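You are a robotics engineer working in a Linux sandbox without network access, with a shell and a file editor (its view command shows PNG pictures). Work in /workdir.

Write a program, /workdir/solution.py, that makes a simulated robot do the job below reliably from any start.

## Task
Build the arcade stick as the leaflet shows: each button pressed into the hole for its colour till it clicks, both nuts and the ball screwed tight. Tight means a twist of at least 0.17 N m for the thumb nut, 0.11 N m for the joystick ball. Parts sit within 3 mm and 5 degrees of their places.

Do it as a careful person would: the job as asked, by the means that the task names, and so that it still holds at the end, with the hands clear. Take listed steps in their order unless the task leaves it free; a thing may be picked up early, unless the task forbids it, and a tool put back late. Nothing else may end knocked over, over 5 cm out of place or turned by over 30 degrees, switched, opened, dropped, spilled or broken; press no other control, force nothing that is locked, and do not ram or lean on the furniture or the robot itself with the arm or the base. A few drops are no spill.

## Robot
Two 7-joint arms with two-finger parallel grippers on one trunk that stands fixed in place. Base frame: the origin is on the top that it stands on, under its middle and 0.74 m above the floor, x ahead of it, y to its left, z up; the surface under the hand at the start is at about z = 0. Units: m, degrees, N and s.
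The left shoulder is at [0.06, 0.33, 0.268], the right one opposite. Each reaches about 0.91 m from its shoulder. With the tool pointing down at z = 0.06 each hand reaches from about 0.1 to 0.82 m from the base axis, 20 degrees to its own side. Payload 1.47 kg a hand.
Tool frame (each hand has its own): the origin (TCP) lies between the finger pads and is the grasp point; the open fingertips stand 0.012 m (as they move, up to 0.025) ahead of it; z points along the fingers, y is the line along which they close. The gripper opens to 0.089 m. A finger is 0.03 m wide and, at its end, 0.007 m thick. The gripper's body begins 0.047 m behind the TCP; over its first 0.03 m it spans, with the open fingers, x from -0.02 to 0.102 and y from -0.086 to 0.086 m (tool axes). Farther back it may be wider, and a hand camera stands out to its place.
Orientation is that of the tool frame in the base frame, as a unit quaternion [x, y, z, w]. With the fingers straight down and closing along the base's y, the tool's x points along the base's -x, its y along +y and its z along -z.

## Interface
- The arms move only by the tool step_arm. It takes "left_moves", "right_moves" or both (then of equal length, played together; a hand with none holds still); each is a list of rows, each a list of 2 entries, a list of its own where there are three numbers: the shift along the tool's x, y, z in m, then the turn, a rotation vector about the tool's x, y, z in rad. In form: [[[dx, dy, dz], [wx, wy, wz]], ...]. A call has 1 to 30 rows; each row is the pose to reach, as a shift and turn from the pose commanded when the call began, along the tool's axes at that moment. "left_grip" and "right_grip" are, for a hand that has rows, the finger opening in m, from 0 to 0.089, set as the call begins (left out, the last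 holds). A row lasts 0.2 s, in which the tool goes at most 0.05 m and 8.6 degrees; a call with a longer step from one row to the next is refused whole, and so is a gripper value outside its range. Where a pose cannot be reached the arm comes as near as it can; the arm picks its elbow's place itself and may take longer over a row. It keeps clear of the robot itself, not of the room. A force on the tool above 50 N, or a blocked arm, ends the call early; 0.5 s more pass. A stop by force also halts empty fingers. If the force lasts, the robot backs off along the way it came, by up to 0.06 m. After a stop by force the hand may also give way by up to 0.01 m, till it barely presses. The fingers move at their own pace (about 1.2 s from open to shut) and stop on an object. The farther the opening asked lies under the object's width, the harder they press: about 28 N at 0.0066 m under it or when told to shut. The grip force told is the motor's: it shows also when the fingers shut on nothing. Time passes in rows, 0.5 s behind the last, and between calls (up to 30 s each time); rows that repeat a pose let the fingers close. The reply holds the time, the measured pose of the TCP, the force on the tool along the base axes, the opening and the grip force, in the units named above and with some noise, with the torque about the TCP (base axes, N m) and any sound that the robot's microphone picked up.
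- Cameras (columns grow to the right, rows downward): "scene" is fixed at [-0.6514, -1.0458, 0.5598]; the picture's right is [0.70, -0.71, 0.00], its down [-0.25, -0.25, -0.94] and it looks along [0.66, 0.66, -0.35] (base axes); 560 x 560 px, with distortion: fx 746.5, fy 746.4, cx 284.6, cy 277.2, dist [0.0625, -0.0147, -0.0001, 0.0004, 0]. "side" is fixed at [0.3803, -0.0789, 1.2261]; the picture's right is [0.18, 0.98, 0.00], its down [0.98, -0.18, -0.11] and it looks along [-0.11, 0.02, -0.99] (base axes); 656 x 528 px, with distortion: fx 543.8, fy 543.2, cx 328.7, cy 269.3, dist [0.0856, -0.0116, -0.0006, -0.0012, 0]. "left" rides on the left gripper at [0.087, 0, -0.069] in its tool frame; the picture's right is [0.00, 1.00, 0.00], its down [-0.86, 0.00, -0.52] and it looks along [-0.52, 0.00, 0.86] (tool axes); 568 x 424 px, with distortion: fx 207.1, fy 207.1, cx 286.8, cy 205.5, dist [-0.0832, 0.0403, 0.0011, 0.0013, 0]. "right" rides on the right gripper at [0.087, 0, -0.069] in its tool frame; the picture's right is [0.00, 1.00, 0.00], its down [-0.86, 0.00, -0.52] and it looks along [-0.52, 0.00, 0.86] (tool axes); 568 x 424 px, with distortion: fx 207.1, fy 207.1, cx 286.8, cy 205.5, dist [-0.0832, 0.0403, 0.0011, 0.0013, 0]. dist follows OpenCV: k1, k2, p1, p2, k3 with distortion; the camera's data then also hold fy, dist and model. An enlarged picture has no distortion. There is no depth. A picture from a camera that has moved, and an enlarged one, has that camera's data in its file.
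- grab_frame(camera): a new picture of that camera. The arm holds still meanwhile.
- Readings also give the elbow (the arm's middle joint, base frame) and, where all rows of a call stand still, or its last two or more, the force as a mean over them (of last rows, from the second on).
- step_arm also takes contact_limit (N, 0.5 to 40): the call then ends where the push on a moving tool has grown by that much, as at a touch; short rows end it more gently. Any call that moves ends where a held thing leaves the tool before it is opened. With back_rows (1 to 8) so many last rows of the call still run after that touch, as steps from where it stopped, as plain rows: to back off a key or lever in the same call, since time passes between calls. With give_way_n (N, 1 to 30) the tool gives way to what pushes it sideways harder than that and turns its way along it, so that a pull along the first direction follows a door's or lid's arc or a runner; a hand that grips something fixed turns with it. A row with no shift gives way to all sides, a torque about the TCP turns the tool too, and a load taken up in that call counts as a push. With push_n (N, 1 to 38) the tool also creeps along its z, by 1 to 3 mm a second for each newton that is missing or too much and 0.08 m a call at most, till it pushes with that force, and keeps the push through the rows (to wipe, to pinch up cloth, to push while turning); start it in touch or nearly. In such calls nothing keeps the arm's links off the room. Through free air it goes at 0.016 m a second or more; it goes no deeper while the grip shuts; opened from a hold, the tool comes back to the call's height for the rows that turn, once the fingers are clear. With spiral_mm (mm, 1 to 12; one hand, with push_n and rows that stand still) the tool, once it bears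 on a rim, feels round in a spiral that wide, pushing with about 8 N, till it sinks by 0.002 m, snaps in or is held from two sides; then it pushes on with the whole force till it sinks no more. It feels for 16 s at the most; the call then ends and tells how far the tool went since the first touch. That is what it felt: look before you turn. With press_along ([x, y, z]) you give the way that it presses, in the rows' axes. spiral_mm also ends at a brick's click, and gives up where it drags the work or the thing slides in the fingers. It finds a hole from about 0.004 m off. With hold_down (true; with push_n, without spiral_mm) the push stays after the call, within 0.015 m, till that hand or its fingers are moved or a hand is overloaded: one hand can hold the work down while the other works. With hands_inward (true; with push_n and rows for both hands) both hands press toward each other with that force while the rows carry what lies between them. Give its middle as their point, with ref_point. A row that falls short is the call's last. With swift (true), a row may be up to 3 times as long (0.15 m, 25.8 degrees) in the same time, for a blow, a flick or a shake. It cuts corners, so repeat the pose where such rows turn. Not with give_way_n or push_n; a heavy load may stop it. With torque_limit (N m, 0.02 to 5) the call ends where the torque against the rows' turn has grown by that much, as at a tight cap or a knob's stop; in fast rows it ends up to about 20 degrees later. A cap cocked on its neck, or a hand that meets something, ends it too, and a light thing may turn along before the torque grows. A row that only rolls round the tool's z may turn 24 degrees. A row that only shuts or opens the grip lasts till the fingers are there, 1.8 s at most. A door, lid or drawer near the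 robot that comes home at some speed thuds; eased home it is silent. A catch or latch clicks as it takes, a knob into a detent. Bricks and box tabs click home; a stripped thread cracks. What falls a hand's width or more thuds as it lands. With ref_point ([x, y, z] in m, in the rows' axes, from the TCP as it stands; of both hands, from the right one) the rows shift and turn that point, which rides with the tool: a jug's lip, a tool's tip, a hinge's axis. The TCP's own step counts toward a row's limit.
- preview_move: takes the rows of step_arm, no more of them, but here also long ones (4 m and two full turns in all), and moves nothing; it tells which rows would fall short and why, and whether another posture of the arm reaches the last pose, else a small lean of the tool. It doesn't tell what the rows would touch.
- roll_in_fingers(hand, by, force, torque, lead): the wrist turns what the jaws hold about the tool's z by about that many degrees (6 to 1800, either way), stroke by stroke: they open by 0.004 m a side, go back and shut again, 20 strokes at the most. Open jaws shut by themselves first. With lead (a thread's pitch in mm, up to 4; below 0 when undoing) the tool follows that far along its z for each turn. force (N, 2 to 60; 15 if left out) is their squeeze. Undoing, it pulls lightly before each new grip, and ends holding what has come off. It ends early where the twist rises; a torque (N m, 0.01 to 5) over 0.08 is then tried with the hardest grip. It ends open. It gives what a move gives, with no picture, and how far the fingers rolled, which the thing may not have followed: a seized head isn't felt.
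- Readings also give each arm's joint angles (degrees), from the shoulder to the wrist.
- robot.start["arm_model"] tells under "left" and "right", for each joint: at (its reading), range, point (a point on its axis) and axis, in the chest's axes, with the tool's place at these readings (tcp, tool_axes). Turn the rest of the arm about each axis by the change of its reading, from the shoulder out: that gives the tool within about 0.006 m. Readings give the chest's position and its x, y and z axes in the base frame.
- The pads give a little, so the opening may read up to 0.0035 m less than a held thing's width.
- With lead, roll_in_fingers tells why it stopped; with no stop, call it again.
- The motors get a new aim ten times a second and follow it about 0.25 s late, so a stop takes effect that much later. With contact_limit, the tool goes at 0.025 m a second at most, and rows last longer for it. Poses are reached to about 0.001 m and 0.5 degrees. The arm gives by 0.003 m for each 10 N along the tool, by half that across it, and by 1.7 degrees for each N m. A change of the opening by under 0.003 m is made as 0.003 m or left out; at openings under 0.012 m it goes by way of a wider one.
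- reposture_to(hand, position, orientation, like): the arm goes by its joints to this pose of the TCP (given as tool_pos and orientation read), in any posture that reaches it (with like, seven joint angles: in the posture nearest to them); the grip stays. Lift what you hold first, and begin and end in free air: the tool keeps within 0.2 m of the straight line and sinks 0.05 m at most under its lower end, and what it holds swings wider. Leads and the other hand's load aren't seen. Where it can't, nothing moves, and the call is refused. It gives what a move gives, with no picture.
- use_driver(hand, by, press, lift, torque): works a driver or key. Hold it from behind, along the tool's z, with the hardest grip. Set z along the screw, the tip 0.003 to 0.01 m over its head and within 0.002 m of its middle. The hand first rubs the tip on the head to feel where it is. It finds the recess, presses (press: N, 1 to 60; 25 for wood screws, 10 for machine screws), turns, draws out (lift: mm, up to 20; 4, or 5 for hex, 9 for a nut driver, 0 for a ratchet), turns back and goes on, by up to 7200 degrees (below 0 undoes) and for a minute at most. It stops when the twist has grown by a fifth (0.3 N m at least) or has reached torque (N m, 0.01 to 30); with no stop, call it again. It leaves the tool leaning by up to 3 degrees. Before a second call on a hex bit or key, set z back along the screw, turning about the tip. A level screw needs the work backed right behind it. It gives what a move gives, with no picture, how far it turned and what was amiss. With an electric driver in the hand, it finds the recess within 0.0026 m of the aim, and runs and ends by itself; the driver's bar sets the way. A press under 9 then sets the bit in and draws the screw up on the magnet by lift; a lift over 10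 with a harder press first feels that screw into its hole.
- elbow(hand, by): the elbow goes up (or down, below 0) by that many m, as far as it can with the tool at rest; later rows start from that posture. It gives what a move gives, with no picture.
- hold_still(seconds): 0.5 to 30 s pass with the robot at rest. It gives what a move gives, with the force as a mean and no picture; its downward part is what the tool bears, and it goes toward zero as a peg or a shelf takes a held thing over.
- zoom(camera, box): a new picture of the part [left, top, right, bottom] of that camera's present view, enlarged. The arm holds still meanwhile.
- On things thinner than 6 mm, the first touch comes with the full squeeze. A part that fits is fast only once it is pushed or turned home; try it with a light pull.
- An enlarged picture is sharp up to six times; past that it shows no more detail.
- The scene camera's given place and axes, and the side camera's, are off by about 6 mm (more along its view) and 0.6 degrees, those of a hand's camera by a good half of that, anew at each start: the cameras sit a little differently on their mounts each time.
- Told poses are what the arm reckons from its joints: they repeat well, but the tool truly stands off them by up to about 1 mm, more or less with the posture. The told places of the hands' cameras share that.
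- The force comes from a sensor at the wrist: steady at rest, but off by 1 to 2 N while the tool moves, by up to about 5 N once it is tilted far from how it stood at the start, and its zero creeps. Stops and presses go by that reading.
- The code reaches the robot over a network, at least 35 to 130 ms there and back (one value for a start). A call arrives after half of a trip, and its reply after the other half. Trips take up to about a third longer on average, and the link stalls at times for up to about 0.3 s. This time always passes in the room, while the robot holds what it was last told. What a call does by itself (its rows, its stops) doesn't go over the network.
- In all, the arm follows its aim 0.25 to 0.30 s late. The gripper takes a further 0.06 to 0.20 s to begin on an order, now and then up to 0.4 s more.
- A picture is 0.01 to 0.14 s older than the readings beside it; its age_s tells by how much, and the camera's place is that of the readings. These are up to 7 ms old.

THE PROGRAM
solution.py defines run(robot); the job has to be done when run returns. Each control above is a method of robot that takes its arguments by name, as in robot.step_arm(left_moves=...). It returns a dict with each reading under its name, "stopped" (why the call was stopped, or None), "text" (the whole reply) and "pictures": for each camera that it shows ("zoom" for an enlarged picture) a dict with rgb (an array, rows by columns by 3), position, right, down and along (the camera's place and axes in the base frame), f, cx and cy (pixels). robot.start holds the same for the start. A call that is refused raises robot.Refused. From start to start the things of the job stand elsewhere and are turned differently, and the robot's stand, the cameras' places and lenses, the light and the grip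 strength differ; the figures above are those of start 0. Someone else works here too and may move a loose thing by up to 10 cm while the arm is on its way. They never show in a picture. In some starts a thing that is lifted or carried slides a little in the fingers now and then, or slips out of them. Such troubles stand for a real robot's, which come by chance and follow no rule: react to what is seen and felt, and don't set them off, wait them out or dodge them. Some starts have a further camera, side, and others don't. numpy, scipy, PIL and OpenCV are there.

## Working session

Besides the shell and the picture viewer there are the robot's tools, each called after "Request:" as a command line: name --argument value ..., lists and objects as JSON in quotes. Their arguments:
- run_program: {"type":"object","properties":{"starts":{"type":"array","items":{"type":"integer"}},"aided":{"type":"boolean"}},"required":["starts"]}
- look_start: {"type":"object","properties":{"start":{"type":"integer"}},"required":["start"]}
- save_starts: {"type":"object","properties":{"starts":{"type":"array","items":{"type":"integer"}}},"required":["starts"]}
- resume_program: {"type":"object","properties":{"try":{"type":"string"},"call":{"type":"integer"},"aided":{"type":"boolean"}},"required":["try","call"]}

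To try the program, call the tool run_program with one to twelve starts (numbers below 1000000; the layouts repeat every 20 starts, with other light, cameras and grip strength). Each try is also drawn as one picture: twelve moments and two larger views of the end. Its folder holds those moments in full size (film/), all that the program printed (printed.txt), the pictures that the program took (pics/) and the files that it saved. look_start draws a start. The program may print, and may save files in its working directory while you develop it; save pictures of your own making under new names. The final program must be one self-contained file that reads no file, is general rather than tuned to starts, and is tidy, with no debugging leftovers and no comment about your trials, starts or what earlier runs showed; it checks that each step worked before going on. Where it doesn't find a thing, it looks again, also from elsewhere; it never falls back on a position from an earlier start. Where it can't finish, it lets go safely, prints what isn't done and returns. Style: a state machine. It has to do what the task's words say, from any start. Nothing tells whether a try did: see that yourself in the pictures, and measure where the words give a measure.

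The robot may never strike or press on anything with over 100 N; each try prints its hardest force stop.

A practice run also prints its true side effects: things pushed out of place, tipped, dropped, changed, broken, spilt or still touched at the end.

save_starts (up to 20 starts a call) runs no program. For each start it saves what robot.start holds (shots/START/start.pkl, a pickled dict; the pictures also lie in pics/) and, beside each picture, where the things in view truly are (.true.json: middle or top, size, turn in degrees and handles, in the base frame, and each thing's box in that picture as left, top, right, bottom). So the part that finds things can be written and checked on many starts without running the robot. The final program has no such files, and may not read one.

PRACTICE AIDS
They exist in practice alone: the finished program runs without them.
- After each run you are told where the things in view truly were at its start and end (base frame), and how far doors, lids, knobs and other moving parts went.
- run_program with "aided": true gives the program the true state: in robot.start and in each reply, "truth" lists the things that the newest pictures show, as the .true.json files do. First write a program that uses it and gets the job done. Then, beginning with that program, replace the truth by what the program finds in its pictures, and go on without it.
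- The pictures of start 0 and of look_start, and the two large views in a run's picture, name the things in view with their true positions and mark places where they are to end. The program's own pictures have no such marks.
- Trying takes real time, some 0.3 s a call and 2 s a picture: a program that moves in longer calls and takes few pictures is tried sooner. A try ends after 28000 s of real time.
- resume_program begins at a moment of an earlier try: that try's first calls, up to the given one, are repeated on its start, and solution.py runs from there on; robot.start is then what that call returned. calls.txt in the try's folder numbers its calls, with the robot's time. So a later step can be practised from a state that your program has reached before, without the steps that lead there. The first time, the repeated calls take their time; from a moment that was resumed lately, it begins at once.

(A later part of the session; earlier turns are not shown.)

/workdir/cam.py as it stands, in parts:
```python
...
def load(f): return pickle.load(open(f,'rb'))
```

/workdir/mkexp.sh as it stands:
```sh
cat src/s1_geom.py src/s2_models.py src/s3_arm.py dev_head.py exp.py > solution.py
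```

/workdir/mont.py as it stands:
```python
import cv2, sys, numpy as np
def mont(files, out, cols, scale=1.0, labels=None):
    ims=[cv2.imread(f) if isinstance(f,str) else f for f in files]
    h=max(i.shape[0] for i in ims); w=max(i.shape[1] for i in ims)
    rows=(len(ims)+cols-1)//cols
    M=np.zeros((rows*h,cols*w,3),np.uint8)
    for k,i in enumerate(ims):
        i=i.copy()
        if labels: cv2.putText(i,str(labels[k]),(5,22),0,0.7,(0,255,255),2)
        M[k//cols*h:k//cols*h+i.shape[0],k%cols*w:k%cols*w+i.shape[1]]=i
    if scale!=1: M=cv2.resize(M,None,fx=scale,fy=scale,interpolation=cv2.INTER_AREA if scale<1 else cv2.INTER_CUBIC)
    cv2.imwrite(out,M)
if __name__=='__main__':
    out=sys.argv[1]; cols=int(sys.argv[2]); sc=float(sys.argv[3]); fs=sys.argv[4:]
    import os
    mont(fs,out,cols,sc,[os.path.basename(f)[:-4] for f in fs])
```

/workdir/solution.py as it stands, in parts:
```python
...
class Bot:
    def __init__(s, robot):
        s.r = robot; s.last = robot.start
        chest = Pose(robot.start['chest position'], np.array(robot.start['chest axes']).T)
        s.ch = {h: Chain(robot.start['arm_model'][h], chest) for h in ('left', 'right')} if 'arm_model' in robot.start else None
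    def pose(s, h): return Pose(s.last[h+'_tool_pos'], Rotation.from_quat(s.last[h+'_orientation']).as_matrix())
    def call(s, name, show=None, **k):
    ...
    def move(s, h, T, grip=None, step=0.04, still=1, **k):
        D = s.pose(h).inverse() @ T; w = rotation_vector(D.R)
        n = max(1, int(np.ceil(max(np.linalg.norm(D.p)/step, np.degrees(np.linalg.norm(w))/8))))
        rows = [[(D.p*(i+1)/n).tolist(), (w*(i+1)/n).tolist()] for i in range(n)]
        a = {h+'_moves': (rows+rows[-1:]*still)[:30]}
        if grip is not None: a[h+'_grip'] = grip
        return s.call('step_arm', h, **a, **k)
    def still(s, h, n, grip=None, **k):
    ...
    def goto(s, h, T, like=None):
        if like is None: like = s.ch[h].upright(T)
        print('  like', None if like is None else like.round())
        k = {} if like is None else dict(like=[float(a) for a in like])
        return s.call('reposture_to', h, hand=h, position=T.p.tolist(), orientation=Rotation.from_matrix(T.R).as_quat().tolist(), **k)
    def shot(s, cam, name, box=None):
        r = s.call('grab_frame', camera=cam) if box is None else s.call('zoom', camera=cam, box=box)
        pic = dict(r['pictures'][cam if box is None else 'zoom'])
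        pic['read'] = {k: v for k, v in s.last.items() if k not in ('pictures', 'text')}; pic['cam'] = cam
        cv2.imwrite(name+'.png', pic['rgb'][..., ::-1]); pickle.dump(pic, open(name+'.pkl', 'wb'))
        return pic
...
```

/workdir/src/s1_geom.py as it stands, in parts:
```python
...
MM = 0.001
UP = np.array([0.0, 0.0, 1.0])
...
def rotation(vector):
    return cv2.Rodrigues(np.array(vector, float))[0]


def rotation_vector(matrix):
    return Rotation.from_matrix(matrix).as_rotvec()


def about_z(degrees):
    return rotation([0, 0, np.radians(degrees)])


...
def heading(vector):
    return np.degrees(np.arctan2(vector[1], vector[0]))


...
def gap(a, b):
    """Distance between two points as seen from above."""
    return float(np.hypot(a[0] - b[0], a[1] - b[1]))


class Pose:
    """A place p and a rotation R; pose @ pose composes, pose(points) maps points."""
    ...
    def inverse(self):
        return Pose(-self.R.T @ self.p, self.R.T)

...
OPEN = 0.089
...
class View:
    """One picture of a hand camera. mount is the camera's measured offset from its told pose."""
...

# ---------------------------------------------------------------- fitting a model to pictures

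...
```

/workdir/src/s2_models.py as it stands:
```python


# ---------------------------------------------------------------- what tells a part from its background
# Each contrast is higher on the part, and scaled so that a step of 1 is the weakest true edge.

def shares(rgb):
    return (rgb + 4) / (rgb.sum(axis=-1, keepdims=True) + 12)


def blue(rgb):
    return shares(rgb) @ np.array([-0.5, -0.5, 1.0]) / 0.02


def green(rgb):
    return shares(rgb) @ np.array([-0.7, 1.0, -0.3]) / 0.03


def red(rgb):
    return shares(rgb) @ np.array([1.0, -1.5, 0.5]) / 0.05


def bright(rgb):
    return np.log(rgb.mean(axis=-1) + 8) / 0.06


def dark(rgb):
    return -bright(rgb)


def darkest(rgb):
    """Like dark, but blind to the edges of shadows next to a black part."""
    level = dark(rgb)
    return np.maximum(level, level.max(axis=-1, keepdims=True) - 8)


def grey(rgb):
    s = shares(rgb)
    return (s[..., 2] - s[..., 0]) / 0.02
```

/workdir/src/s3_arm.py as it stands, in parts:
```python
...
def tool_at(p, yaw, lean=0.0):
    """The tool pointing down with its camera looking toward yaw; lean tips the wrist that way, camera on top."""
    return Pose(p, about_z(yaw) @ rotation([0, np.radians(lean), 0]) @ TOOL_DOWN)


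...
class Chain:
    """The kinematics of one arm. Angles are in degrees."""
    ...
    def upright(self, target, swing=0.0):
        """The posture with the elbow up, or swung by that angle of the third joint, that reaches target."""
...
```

View /workdir/my/a.png

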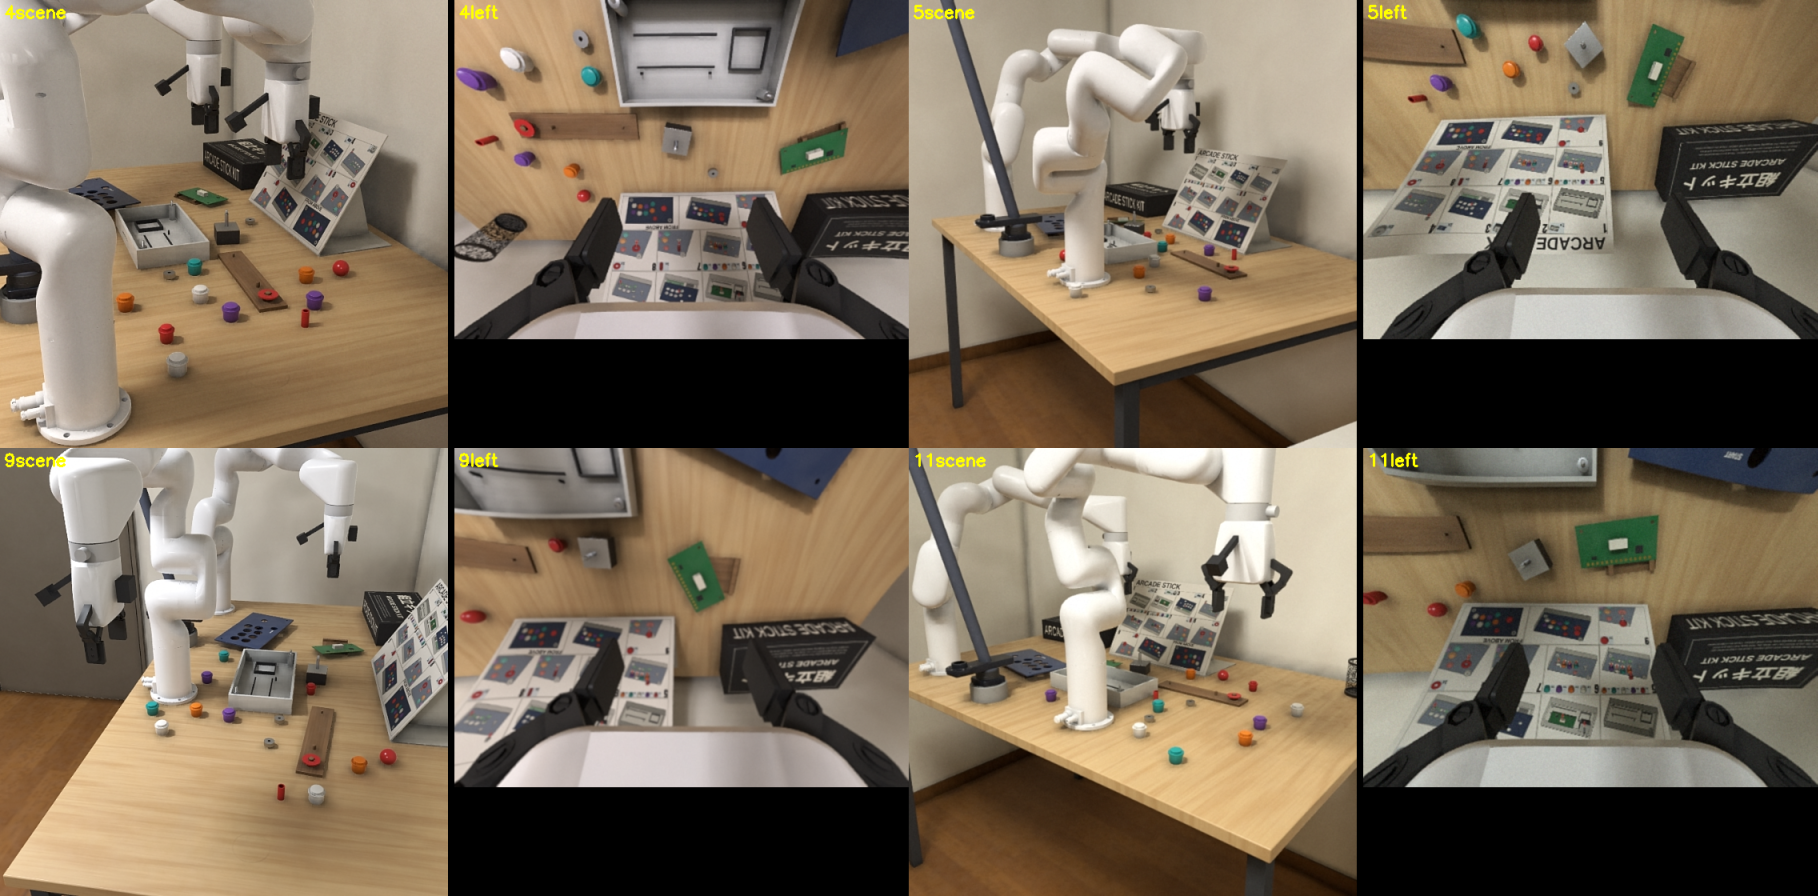

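```bash
cd /workdir && cat >> src/s3_arm.py <<'EOF'


def between(a, b, share):
    return Pose(a.p + (b.p - a.p) * share, a.R @ rotation(rotation_vector(a.R.T @ b.R) * share))


def difference(a, b):
    """The distance and the angle between two poses."""
    return np.linalg.norm(a.p - b.p), np.degrees(np.linalg.norm(rotation_vector(a.R.T @ b.R)))


# ---------------------------------------------------------------- one arm and its camera

class Trouble(Exception):
    """Something did not go as meant; the step has to be taken up again."""


ROW_SECONDS = 0.2


class Arm:
    """Moves one arm and keeps track of the pose that it was last told, its aim."""

    def __init__(self, robot, name):
        self.robot, self.name, self.reply = robot, name, robot.start
        chest = Pose(robot.start["chest position"], np.array(robot.start["chest axes"]).T)
        self.chain = Chain(robot.start["arm_model"][name], chest)
        self.base = self.chain.shoulder * [1, 1, 0]
        self.aim = self.tool
        self.mount = np.zeros(6)
        self.gains = np.ones(3)

    def reading(self, key):
        return np.array(self.reply[f"{self.name}_{key}"], float)

    @property
    def tool(self):
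        return Pose(self.reading("tool_pos"), Rotation.from_quat(self.reading("orientation")).as_matrix())

    @property
    def width(self):
        return float(self.reading("width"))

    def call(self, control, **arguments):
        try:
            reply = getattr(self.robot, control)(**arguments)
        except self.robot.Refused as refusal:
            raise Trouble(f"{control} was refused: {refusal}")
        if f"{self.name}_tool_pos" in reply:
            self.reply = reply
        return reply

    def rows(self, poses):
        steps = [self.aim.inverse() @ pose for pose in poses]
        return {f"{self.name}_moves": [[step.p.tolist(), rotation_vector(step.R).tolist()] for step in steps]}

    def play(self, poses, grip=None, **options):
        """One call of rows; tells whether the tool went all the way."""
        if grip is not None:
            options[f"{self.name}_grip"] = float(np.clip(grip, 0, OPEN))
        reply = self.call("step_arm", **self.rows(poses), **options)
        distance, angle = difference(self.tool, poses[-1])
        arrived = not reply["stopped"] and "push_n" not in options and distance < 4 * MM and angle < 3
        self.aim = poses[-1] if arrived else self.tool
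        return arrived

    def line(self, target, speed=0.15, **options):
        """Goes straight toward target; tells whether it got there."""
        start = self.aim
        distance, angle = difference(start, target)
        count = max(1, int(np.ceil(max(distance / (speed * ROW_SECONDS), angle / 8))))
        poses = [between(start, target, (k + 1) / count) for k in range(count)] + [target]
        return all(self.play(poses[k:k + 21], **options) for k in range(0, len(poses), 21))

    def move(self, target, speed=0.15, **options):
        if not self.line(target, speed, **options):
            raise Trouble(f"the {self.name} hand was stopped short: {self.reply['stopped'] or 'out of reach'}")

    def grip(self, opening):
        self.play([self.aim] * 3, opening)

    def reposture(self, target, posture):
        reply = self.call("reposture_to", hand=self.name, position=target.p.tolist(),
                          orientation=Rotation.from_matrix(target.R).as_quat().tolist(), like=posture.tolist())
        distance, angle = difference(self.tool, target)
        if reply["stopped"] or distance > 4 * MM or angle > 3:
            self.aim = self.tool
            raise Trouble(f"the {self.name} arm did not get to its place: {reply['stopped']}")
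        self.aim = target

    def polar(self, azimuth, radius, z, turn=0.0, lean=0.0):
        """A pose round the arm's own base; with no turn the camera is outboard."""
        return tool_at(self.base + about_z(azimuth)[:, 0] * radius + UP * z, azimuth + 180 + turn, lean)

    def look(self):
        self.wide = self.call("grab_frame", camera=self.name)["pictures"][self.name]
        return View(self.wide, self.width, self.mount, self.gains)
EOF
cat > exp.py <<'EOF'
def run(robot):
    L, R = Arm(robot, 'left'), Arm(robot, 'right')
    def go(a, T): a.reposture(T, a.chain.upright(T))
    for a in (R, L):
        d = a.aim.p-a.base
        a.move(Pose(a.polar(heading(d), min(0.38, gap(a.aim.p, a.base)), 0.33).p, a.aim.R))
    go(R, R.polar(-50, .36, .33, 0, 22))
    for az in (-65, -35, -5):
        go(L, L.polar(az, .36, .33, 0, 22)); L.look()
    for az in (-95, -50, -10, 30, 68):
        go(R, R.polar(az, .36, .33, 0, 22)); R.look()
    if robot.start['pictures']['scene']['position'][0] > -0.5 and robot.start['right_tool_pos'][0] > 0.1:
        go(L, L.polar(35, .36, .33, 0, 22)); L.look()
EOF
echo 'cat src/s1_geom.py src/s2_models.py src/s3_arm.py exp.py > solution.py' > mkexp.sh; sh mkexp.sh
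```

```text
(no output)
```

Request:
run_program --starts '[29,24]'

```text
start 29: the program ran to its end; ended at 22 s after 19 calls; force stops 0; side effects: none; picture: runs/009_start29/film.png
truly, at the start (base frame, m): circuit board middle [0.503, 0.007, 0.019], turned 26.0 degrees; joystick unit middle [0.439, -0.192, 0.039], turned 86.0 degrees; button panel middle [0.232, 0.09, 0.026], turned -110.0 degrees; shaft sleeve middle [0.375, -0.697, 0.015], turned 13.0 degrees; dust washer middle [0.431, -0.589, 0.019], turned -96.0 degrees; thumb nut middle [0.351, -0.427, 0.007], turned 148.0 degrees; thumb nut middle [0.336, -0.527, 0.007], turned 140.0 degrees; orange arcade button middle [0.143, -0.425, 0.015], turned -104.0 degrees; teal arcade button middle [0.158, -0.108, 0.015], turned -177.0 degrees; white arcade button middle [0.081, -0.516, 0.015], turned 47.0 degrees; purple arcade button middle [0.229, -0.437, 0.015], turned 85.0 degrees; teal arcade button middle [0.033, -0.436, 0.015], turned 81.0 degrees; purple arcade button middle [0.135, -0.251, 0.015], turned 162.0 degrees; orange arcade button middle [0.529, -0.585, 0.015], turned 39.0 degrees; white arcade button middle [0.443, -0.692, 0.015], turned -110.0 degrees; start button middle [0.425, -0.272, 0.015], turned -11.0 degrees
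truly, at the end (base frame, m): circuit board middle [0.503, 0.007, 0.019], turned 26.0 degrees; joystick unit middle [0.439, -0.192, 0.039], turned 86.0 degrees; button panel middle [0.232, 0.09, 0.026], turned -110.0 degrees; shaft sleeve middle [0.375, -0.697, 0.015], turned 13.0 degrees; dust washer middle [0.431, -0.589, 0.019], turned -96.0 degrees; thumb nut middle [0.351, -0.427, 0.007], turned 148.0 degrees; thumb nut middle [0.336, -0.527, 0.007], turned 140.0 degrees; orange arcade button middle [0.143, -0.425, 0.015], turned -104.0 degrees; teal arcade button middle [0.158, -0.108, 0.015], turned -177.0 degrees; white arcade button middle [0.081, -0.516, 0.015], turned 47.0 degrees; purple arcade button middle [0.229, -0.437, 0.015], turned 85.0 degrees; teal arcade button middle [0.033, -0.436, 0.015], turned 81.0 degrees; purple arcade button middle [0.135, -0.251, 0.015], turned 162.0 degrees; orange arcade button middle [0.529, -0.585, 0.015], turned 39.0 degrees; white arcade button middle [0.443, -0.692, 0.015], turned -110.0 degrees; start button middle [0.425, -0.272, 0.015], turned -11.0 degrees

start 24: the program ran to its end; ended at 26 s after 21 calls; force stops 0; side effects: none; picture: runs/009_start24/film.png
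truly, at the start (base frame, m): circuit board middle [0.489, 0.525, 0.019], turned 111.0 degrees; joystick unit middle [0.453, 0.208, 0.039], turned -101.0 degrees; button panel middle [0.189, 0.596, 0.026], turned -75.0 degrees; shaft sleeve middle [0.453, -0.212, 0.015], turned -10.0 degrees; dust washer middle [0.424, -0.115, 0.019], turned -92.0 degrees; thumb nut middle [0.274, 0.051, 0.007], turned 159.0 degrees; thumb nut middle [0.547, 0.295, 0.007], turned 150.0 degrees; orange arcade button middle [0.534, -0.052, 0.015], turned -43.0 degrees; teal arcade button middle [0.33, 0.057, 0.015], turned -170.0 degrees; white arcade button middle [0.305, -0.066, 0.015], turned 177.0 degrees; purple arcade button middle [0.337, -0.149, 0.015], turned 107.0 degrees; teal arcade button middle [0.089, 0.1, 0.015], turned 106.0 degrees; purple arcade button middle [0.5, -0.156, 0.015], turned -168.0 degrees; orange arcade button middle [0.165, -0.052, 0.015], turned -97.0 degrees; white arcade button middle [0.205, -0.277, 0.015], turned 99.0 degrees; start button middle [0.211, -0.184, 0.015], turned -83.0 degrees
truly, at the end (base frame, m): circuit board middle [0.489, 0.525, 0.019], turned 111.0 degrees; joystick unit middle [0.453, 0.208, 0.039], turned -101.0 degrees; button panel middle [0.189, 0.596, 0.026], turned -75.0 degrees; shaft sleeve middle [0.453, -0.212, 0.015], turned -10.0 degrees; dust washer middle [0.424, -0.115, 0.019], turned -92.0 degrees; thumb nut middle [0.274, 0.051, 0.007], turned 159.0 degrees; thumb nut middle [0.547, 0.295, 0.007], turned 150.0 degrees; orange arcade button middle [0.534, -0.052, 0.015], turned -43.0 degrees; teal arcade button middle [0.33, 0.057, 0.015], turned -170.0 degrees; white arcade button middle [0.305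, -0.066, 0.015], turned 177.0 degrees; purple arcade button middle [0.337, -0.149, 0.015], turned 107.0 degrees; teal arcade button middle [0.089, 0.1, 0.015], turned 106.0 degrees; purple arcade button middle [0.5, -0.156, 0.015], turned -168.0 degrees; orange arcade button middle [0.165, -0.052, 0.015], turned -97.0 degrees; white arcade button middle [0.205, -0.277, 0.015], turned 99.0 degrees; start button middle [0.211, -0.184, 0.015], turned -83.0 degrees
```

```bash
cd /workdir; ls runs/009_start29/pics; cat runs/009_start29/pics/*.json | head -c 700; python3 mont.py my/a.png 4 0.85 runs/009_start29/pics/*.png runs/009_start24/pics/*.png
```

```text
000_left.json
000_left.png
000_right.json
000_right.png
000_scene.json
000_scene.png
000_side.json
000_side.png
006_left.json
006_left.png
009_left.json
009_left.png
011_left.json
011_left.png
013_right.json
013_right.png
016_right.json
016_right.png
018_right.json
018_right.png
020_right.json
020_right.png
023_right.json
023_right.png
{"position": [0.3763, -0.0081, 0.3327], "right": [0.0013, 1.0, 0.001], "down": [0.8553, -0.0016, 0.5182], "along": [0.5182, 0.0001, -0.8553], "f": 207.1, "cx": 286.8, "cy": 205.5, "fy": 207.1, "dist": [-0.0832, 0.0403, 0.0011, 0.0013, 0], "model": "radial", "age_s": 0.023}{"position": [-0.0185, -0.7303, 0.4064], "right": [-0.0009, 1.0, 0.0], "down": [0.8562, 0.0007, 0.5166], "along": [0.5166, 0.0004, -0.8562], "f": 207.1, "cx": 286.8, "cy": 205.5, "fy": 207.1, "dist": [-0.0832, 0.0403, 0.0011, 0.0013, 0], "model": "radial", "age_s": 0.046}{"position": [0.7028, -1.4614, 0.4032], "right": [0.9158, 0.4017, 0.0], "down": [0.0939, -0.2141, -0.9723], "along": [-0.3906, 0.8904, -0.2338], "f": 632.5
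```

View /workdir/my/a.png

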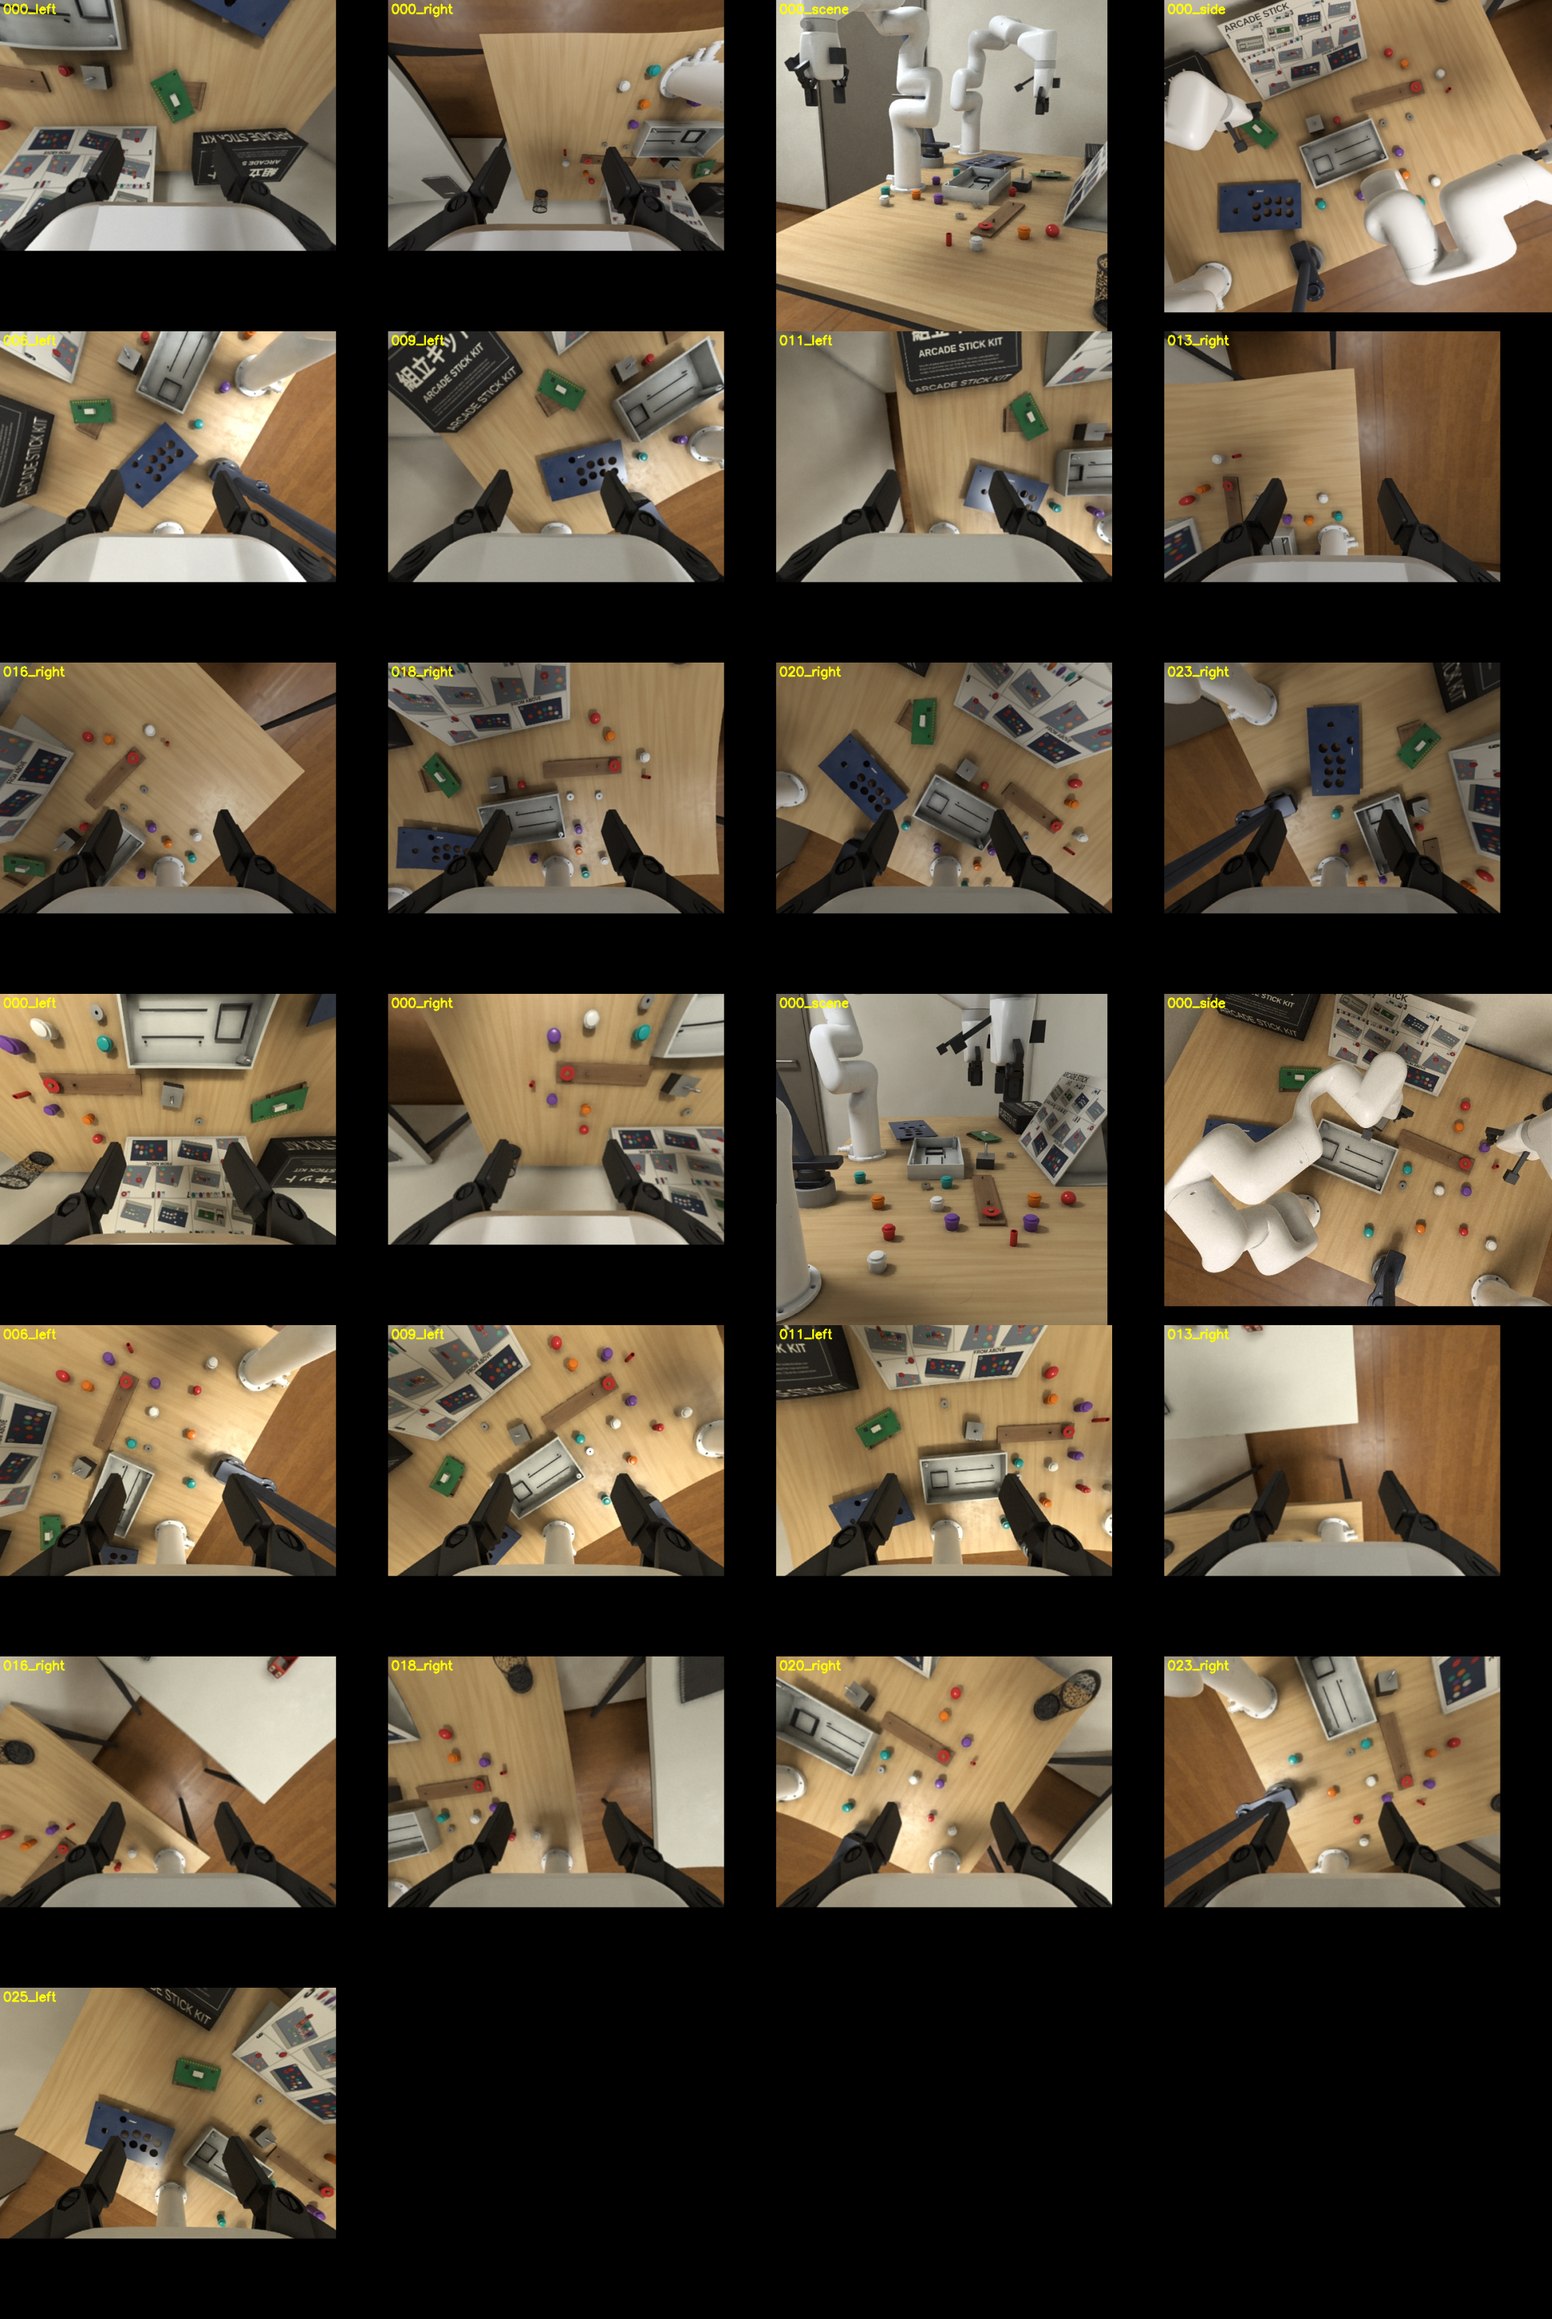

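```bash
cd /workdir && python3 - <<'EOF'
import pickle,json,glob
exec(open('src/s1_geom.py').read())
for k in range(20):
    s=pickle.load(open(f'shots/{k}/start.pkl','rb'))
    out=[]
    for h in('left','right'):
        p=s['pictures'][h]; T=Pose(s[h+'_tool_pos'],Rotation.from_quat(s[h+'_orientation']).as_matrix())
        c=T.inverse()(p['position']); al=T.R.T@np.array(p['along'])
        out.append(f"{c.round(3)} {np.degrees(np.arctan2(-al[0],al[2])):.1f} f{p['f']:.0f} c{p['cx']:.0f},{p['cy']:.0f} {p['rgb'].shape[:2]} {p.get('model')}")
    print(k,*out)
for r in('009_start24','009_start29'):
    for h in('left','right'):
        p=json.load(open(f'runs/{r}/pics/000_{h}.json')); print(r,h,p['position'],p['along'],p['f'],p['cx'],p['cy'],p['dist'],cv2.imread(f'runs/{r}/pics/000_{h}.png').shape)
EOF
head -30 runs/009_start24/calls.txt | cut -c1-200
```

```text
0 [ 0.086  0.001 -0.069] 31.0 f207 c287,206 (424, 568) radial [ 0.087  0.    -0.069] 31.1 f207 c287,206 (424, 568) radial
1 [ 0.086  0.    -0.07 ] 31.1 f207 c287,206 (424, 568) radial [ 0.087  0.    -0.069] 31.2 f207 c287,206 (424, 568) radial
2 [ 0.087 -0.    -0.07 ] 31.1 f207 c287,206 (424, 568) radial [ 0.087 -0.    -0.069] 31.1 f207 c287,206 (424, 568) radial
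3 [ 0.086  0.    -0.07 ] 31.1 f207 c287,206 (424, 568) radial [ 0.087  0.    -0.069] 31.2 f207 c287,206 (424, 568) radial
4 [ 0.087 -0.001 -0.069] 31.2 f207 c287,206 (424, 568) radial [ 0.086 -0.    -0.068] 31.1 f207 c287,206 (424, 568) radial
5 [ 0.087  0.    -0.07 ] 31.1 f207 c287,206 (424, 568) radial [ 0.087 -0.    -0.069] 31.0 f207 c287,206 (424, 568) radial
6 [ 0.087  0.    -0.07 ] 31.1 f207 c287,206 (424, 568) radial [ 0.087  0.    -0.069] 31.1 f207 c287,206 (424, 568) radial
7 [ 0.086 -0.    -0.07 ] 31.1 f207 c287,206 (424, 568) radial [ 0.086  0.001 -0.069] 31.1 f207 c287,206 (424, 568) radial
8 [ 0.087  0.    -0.069] 31.2 f207 c287,206 (424, 568) radial [ 0.087 -0.    -0.068] 31.2 f207 c287,206 (424, 568) radial
9 [ 0.087  0.001 -0.069] 31.1 f207 c287,206 (424, 568) radial [ 0.087 -0.    -0.068] 31.1 f207 c287,206 (424, 568) radial
10 [ 0.086 -0.    -0.07 ] 31.1 f207 c287,206 (424, 568) radial [ 0.087  0.    -0.069] 31.1 f207 c287,206 (424, 568) radial
11 [ 0.086 -0.    -0.069] 31.2 f207 c287,206 (424, 568) radial [ 0.086  0.    -0.069] 31.2 f207 c287,206 (424, 568) radial
12 [ 0.087 -0.001 -0.07 ] 31.1 f207 c287,206 (424, 568) radial [ 0.087 -0.    -0.069] 31.1 f207 c287,206 (424, 568) radial
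13 [ 0.086  0.    -0.07 ] 31.1 f207 c287,206 (424, 568) radial [ 0.087  0.001 -0.069] 31.1 f207 c287,206 (424, 568) radial
14 [ 0.087 -0.    -0.07 ] 31.1 f207 c287,206 (424, 568) radial [ 0.087 -0.    -0.068] 31.1 f207 c287,206 (424, 568) radial
15 [ 0.087  0.    -0.069] 31.2 f207 c287,206 (424, 568) radial [ 0.087  0.    -0.069] 31.2 f207 c287,206 (424, 568) radial
16 [ 0.087  0.    -0.069] 31.2 f207 c287,206 (424, 568) radial [ 0.086 -0.    -0.069] 31.1 f207 c287,206 (424, 568) radial
17 [ 0.087 -0.001 -0.069] 31.1 f207 c287,206 (424, 568) radial [ 0.086 -0.    -0.069] 31.2 f207 c287,206 (424, 568) radial
18 [ 0.086  0.001 -0.07 ] 31.0 f207 c287,206 (424, 568) radial [ 0.087  0.    -0.068] 31.1 f207 c287,206 (424, 568) radial
19 [ 0.087 -0.    -0.069] 31.2 f207 c287,206 (424, 568) radial [ 0.086 -0.    -0.069] 31.1 f207 c287,206 (424, 568) radial
009_start24 left [0.327, 0.2078, 0.3373] [0.5156, 0.0034, -0.8569] 207.1 286.8 205.5 [-0.0832, 0.0403, 0.0011, 0.0013, 0] (424, 568, 3)
009_start24 right [0.3536, -0.1405, 0.3526] [0.5167, -0.0014, -0.8561] 207.1 286.8 205.5 [-0.0832, 0.0403, 0.0011, 0.0013, 0] (424, 568, 3)
009_start29 left [0.3763, -0.0081, 0.3327] [0.5182, 0.0001, -0.8553] 207.1 286.8 205.5 [-0.0832, 0.0403, 0.0011, 0.0013, 0] (424, 568, 3)
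009_start29 right [-0.0185, -0.7303, 0.4064] [0.5166, 0.0004, -0.8562] 207.1 286.8 205.5 [-0.0832, 0.0403, 0.0011, 0.0013, 0] (424, 568, 3)
1 1.4 s step_arm
2 2.8 s step_arm
3 6.3 s reposture_to
4 10.2 s reposture_to
5 10.2 s grab_frame
6 11.8 s reposture_to
7 11.9 s grab_frame
8 13.4 s reposture_to
9 13.5 s grab_frame
10 16.0 s reposture_to
11 16.1 s grab_frame
12 17.9 s reposture_to
13 17.9 s grab_frame
14 20.4 s reposture_to
15 20.5 s grab_frame
16 22.1 s reposture_to
17 22.2 s grab_frame
18 23.9 s reposture_to
19 24.0 s grab_frame
20 25.6 s reposture_to
21 25.8 s grab_frame
```

```bash
cd /workdir && python3 mont.py my/a.png 3 0.8 runs/009_start29/pics/009_left.png runs/009_start29/pics/018_right.png runs/009_start29/pics/000_left.png runs/009_start24/pics/009_left.png runs/009_start24/pics/020_right.png runs/009_start24/pics/000_left.png
```

```text
(no output)
```

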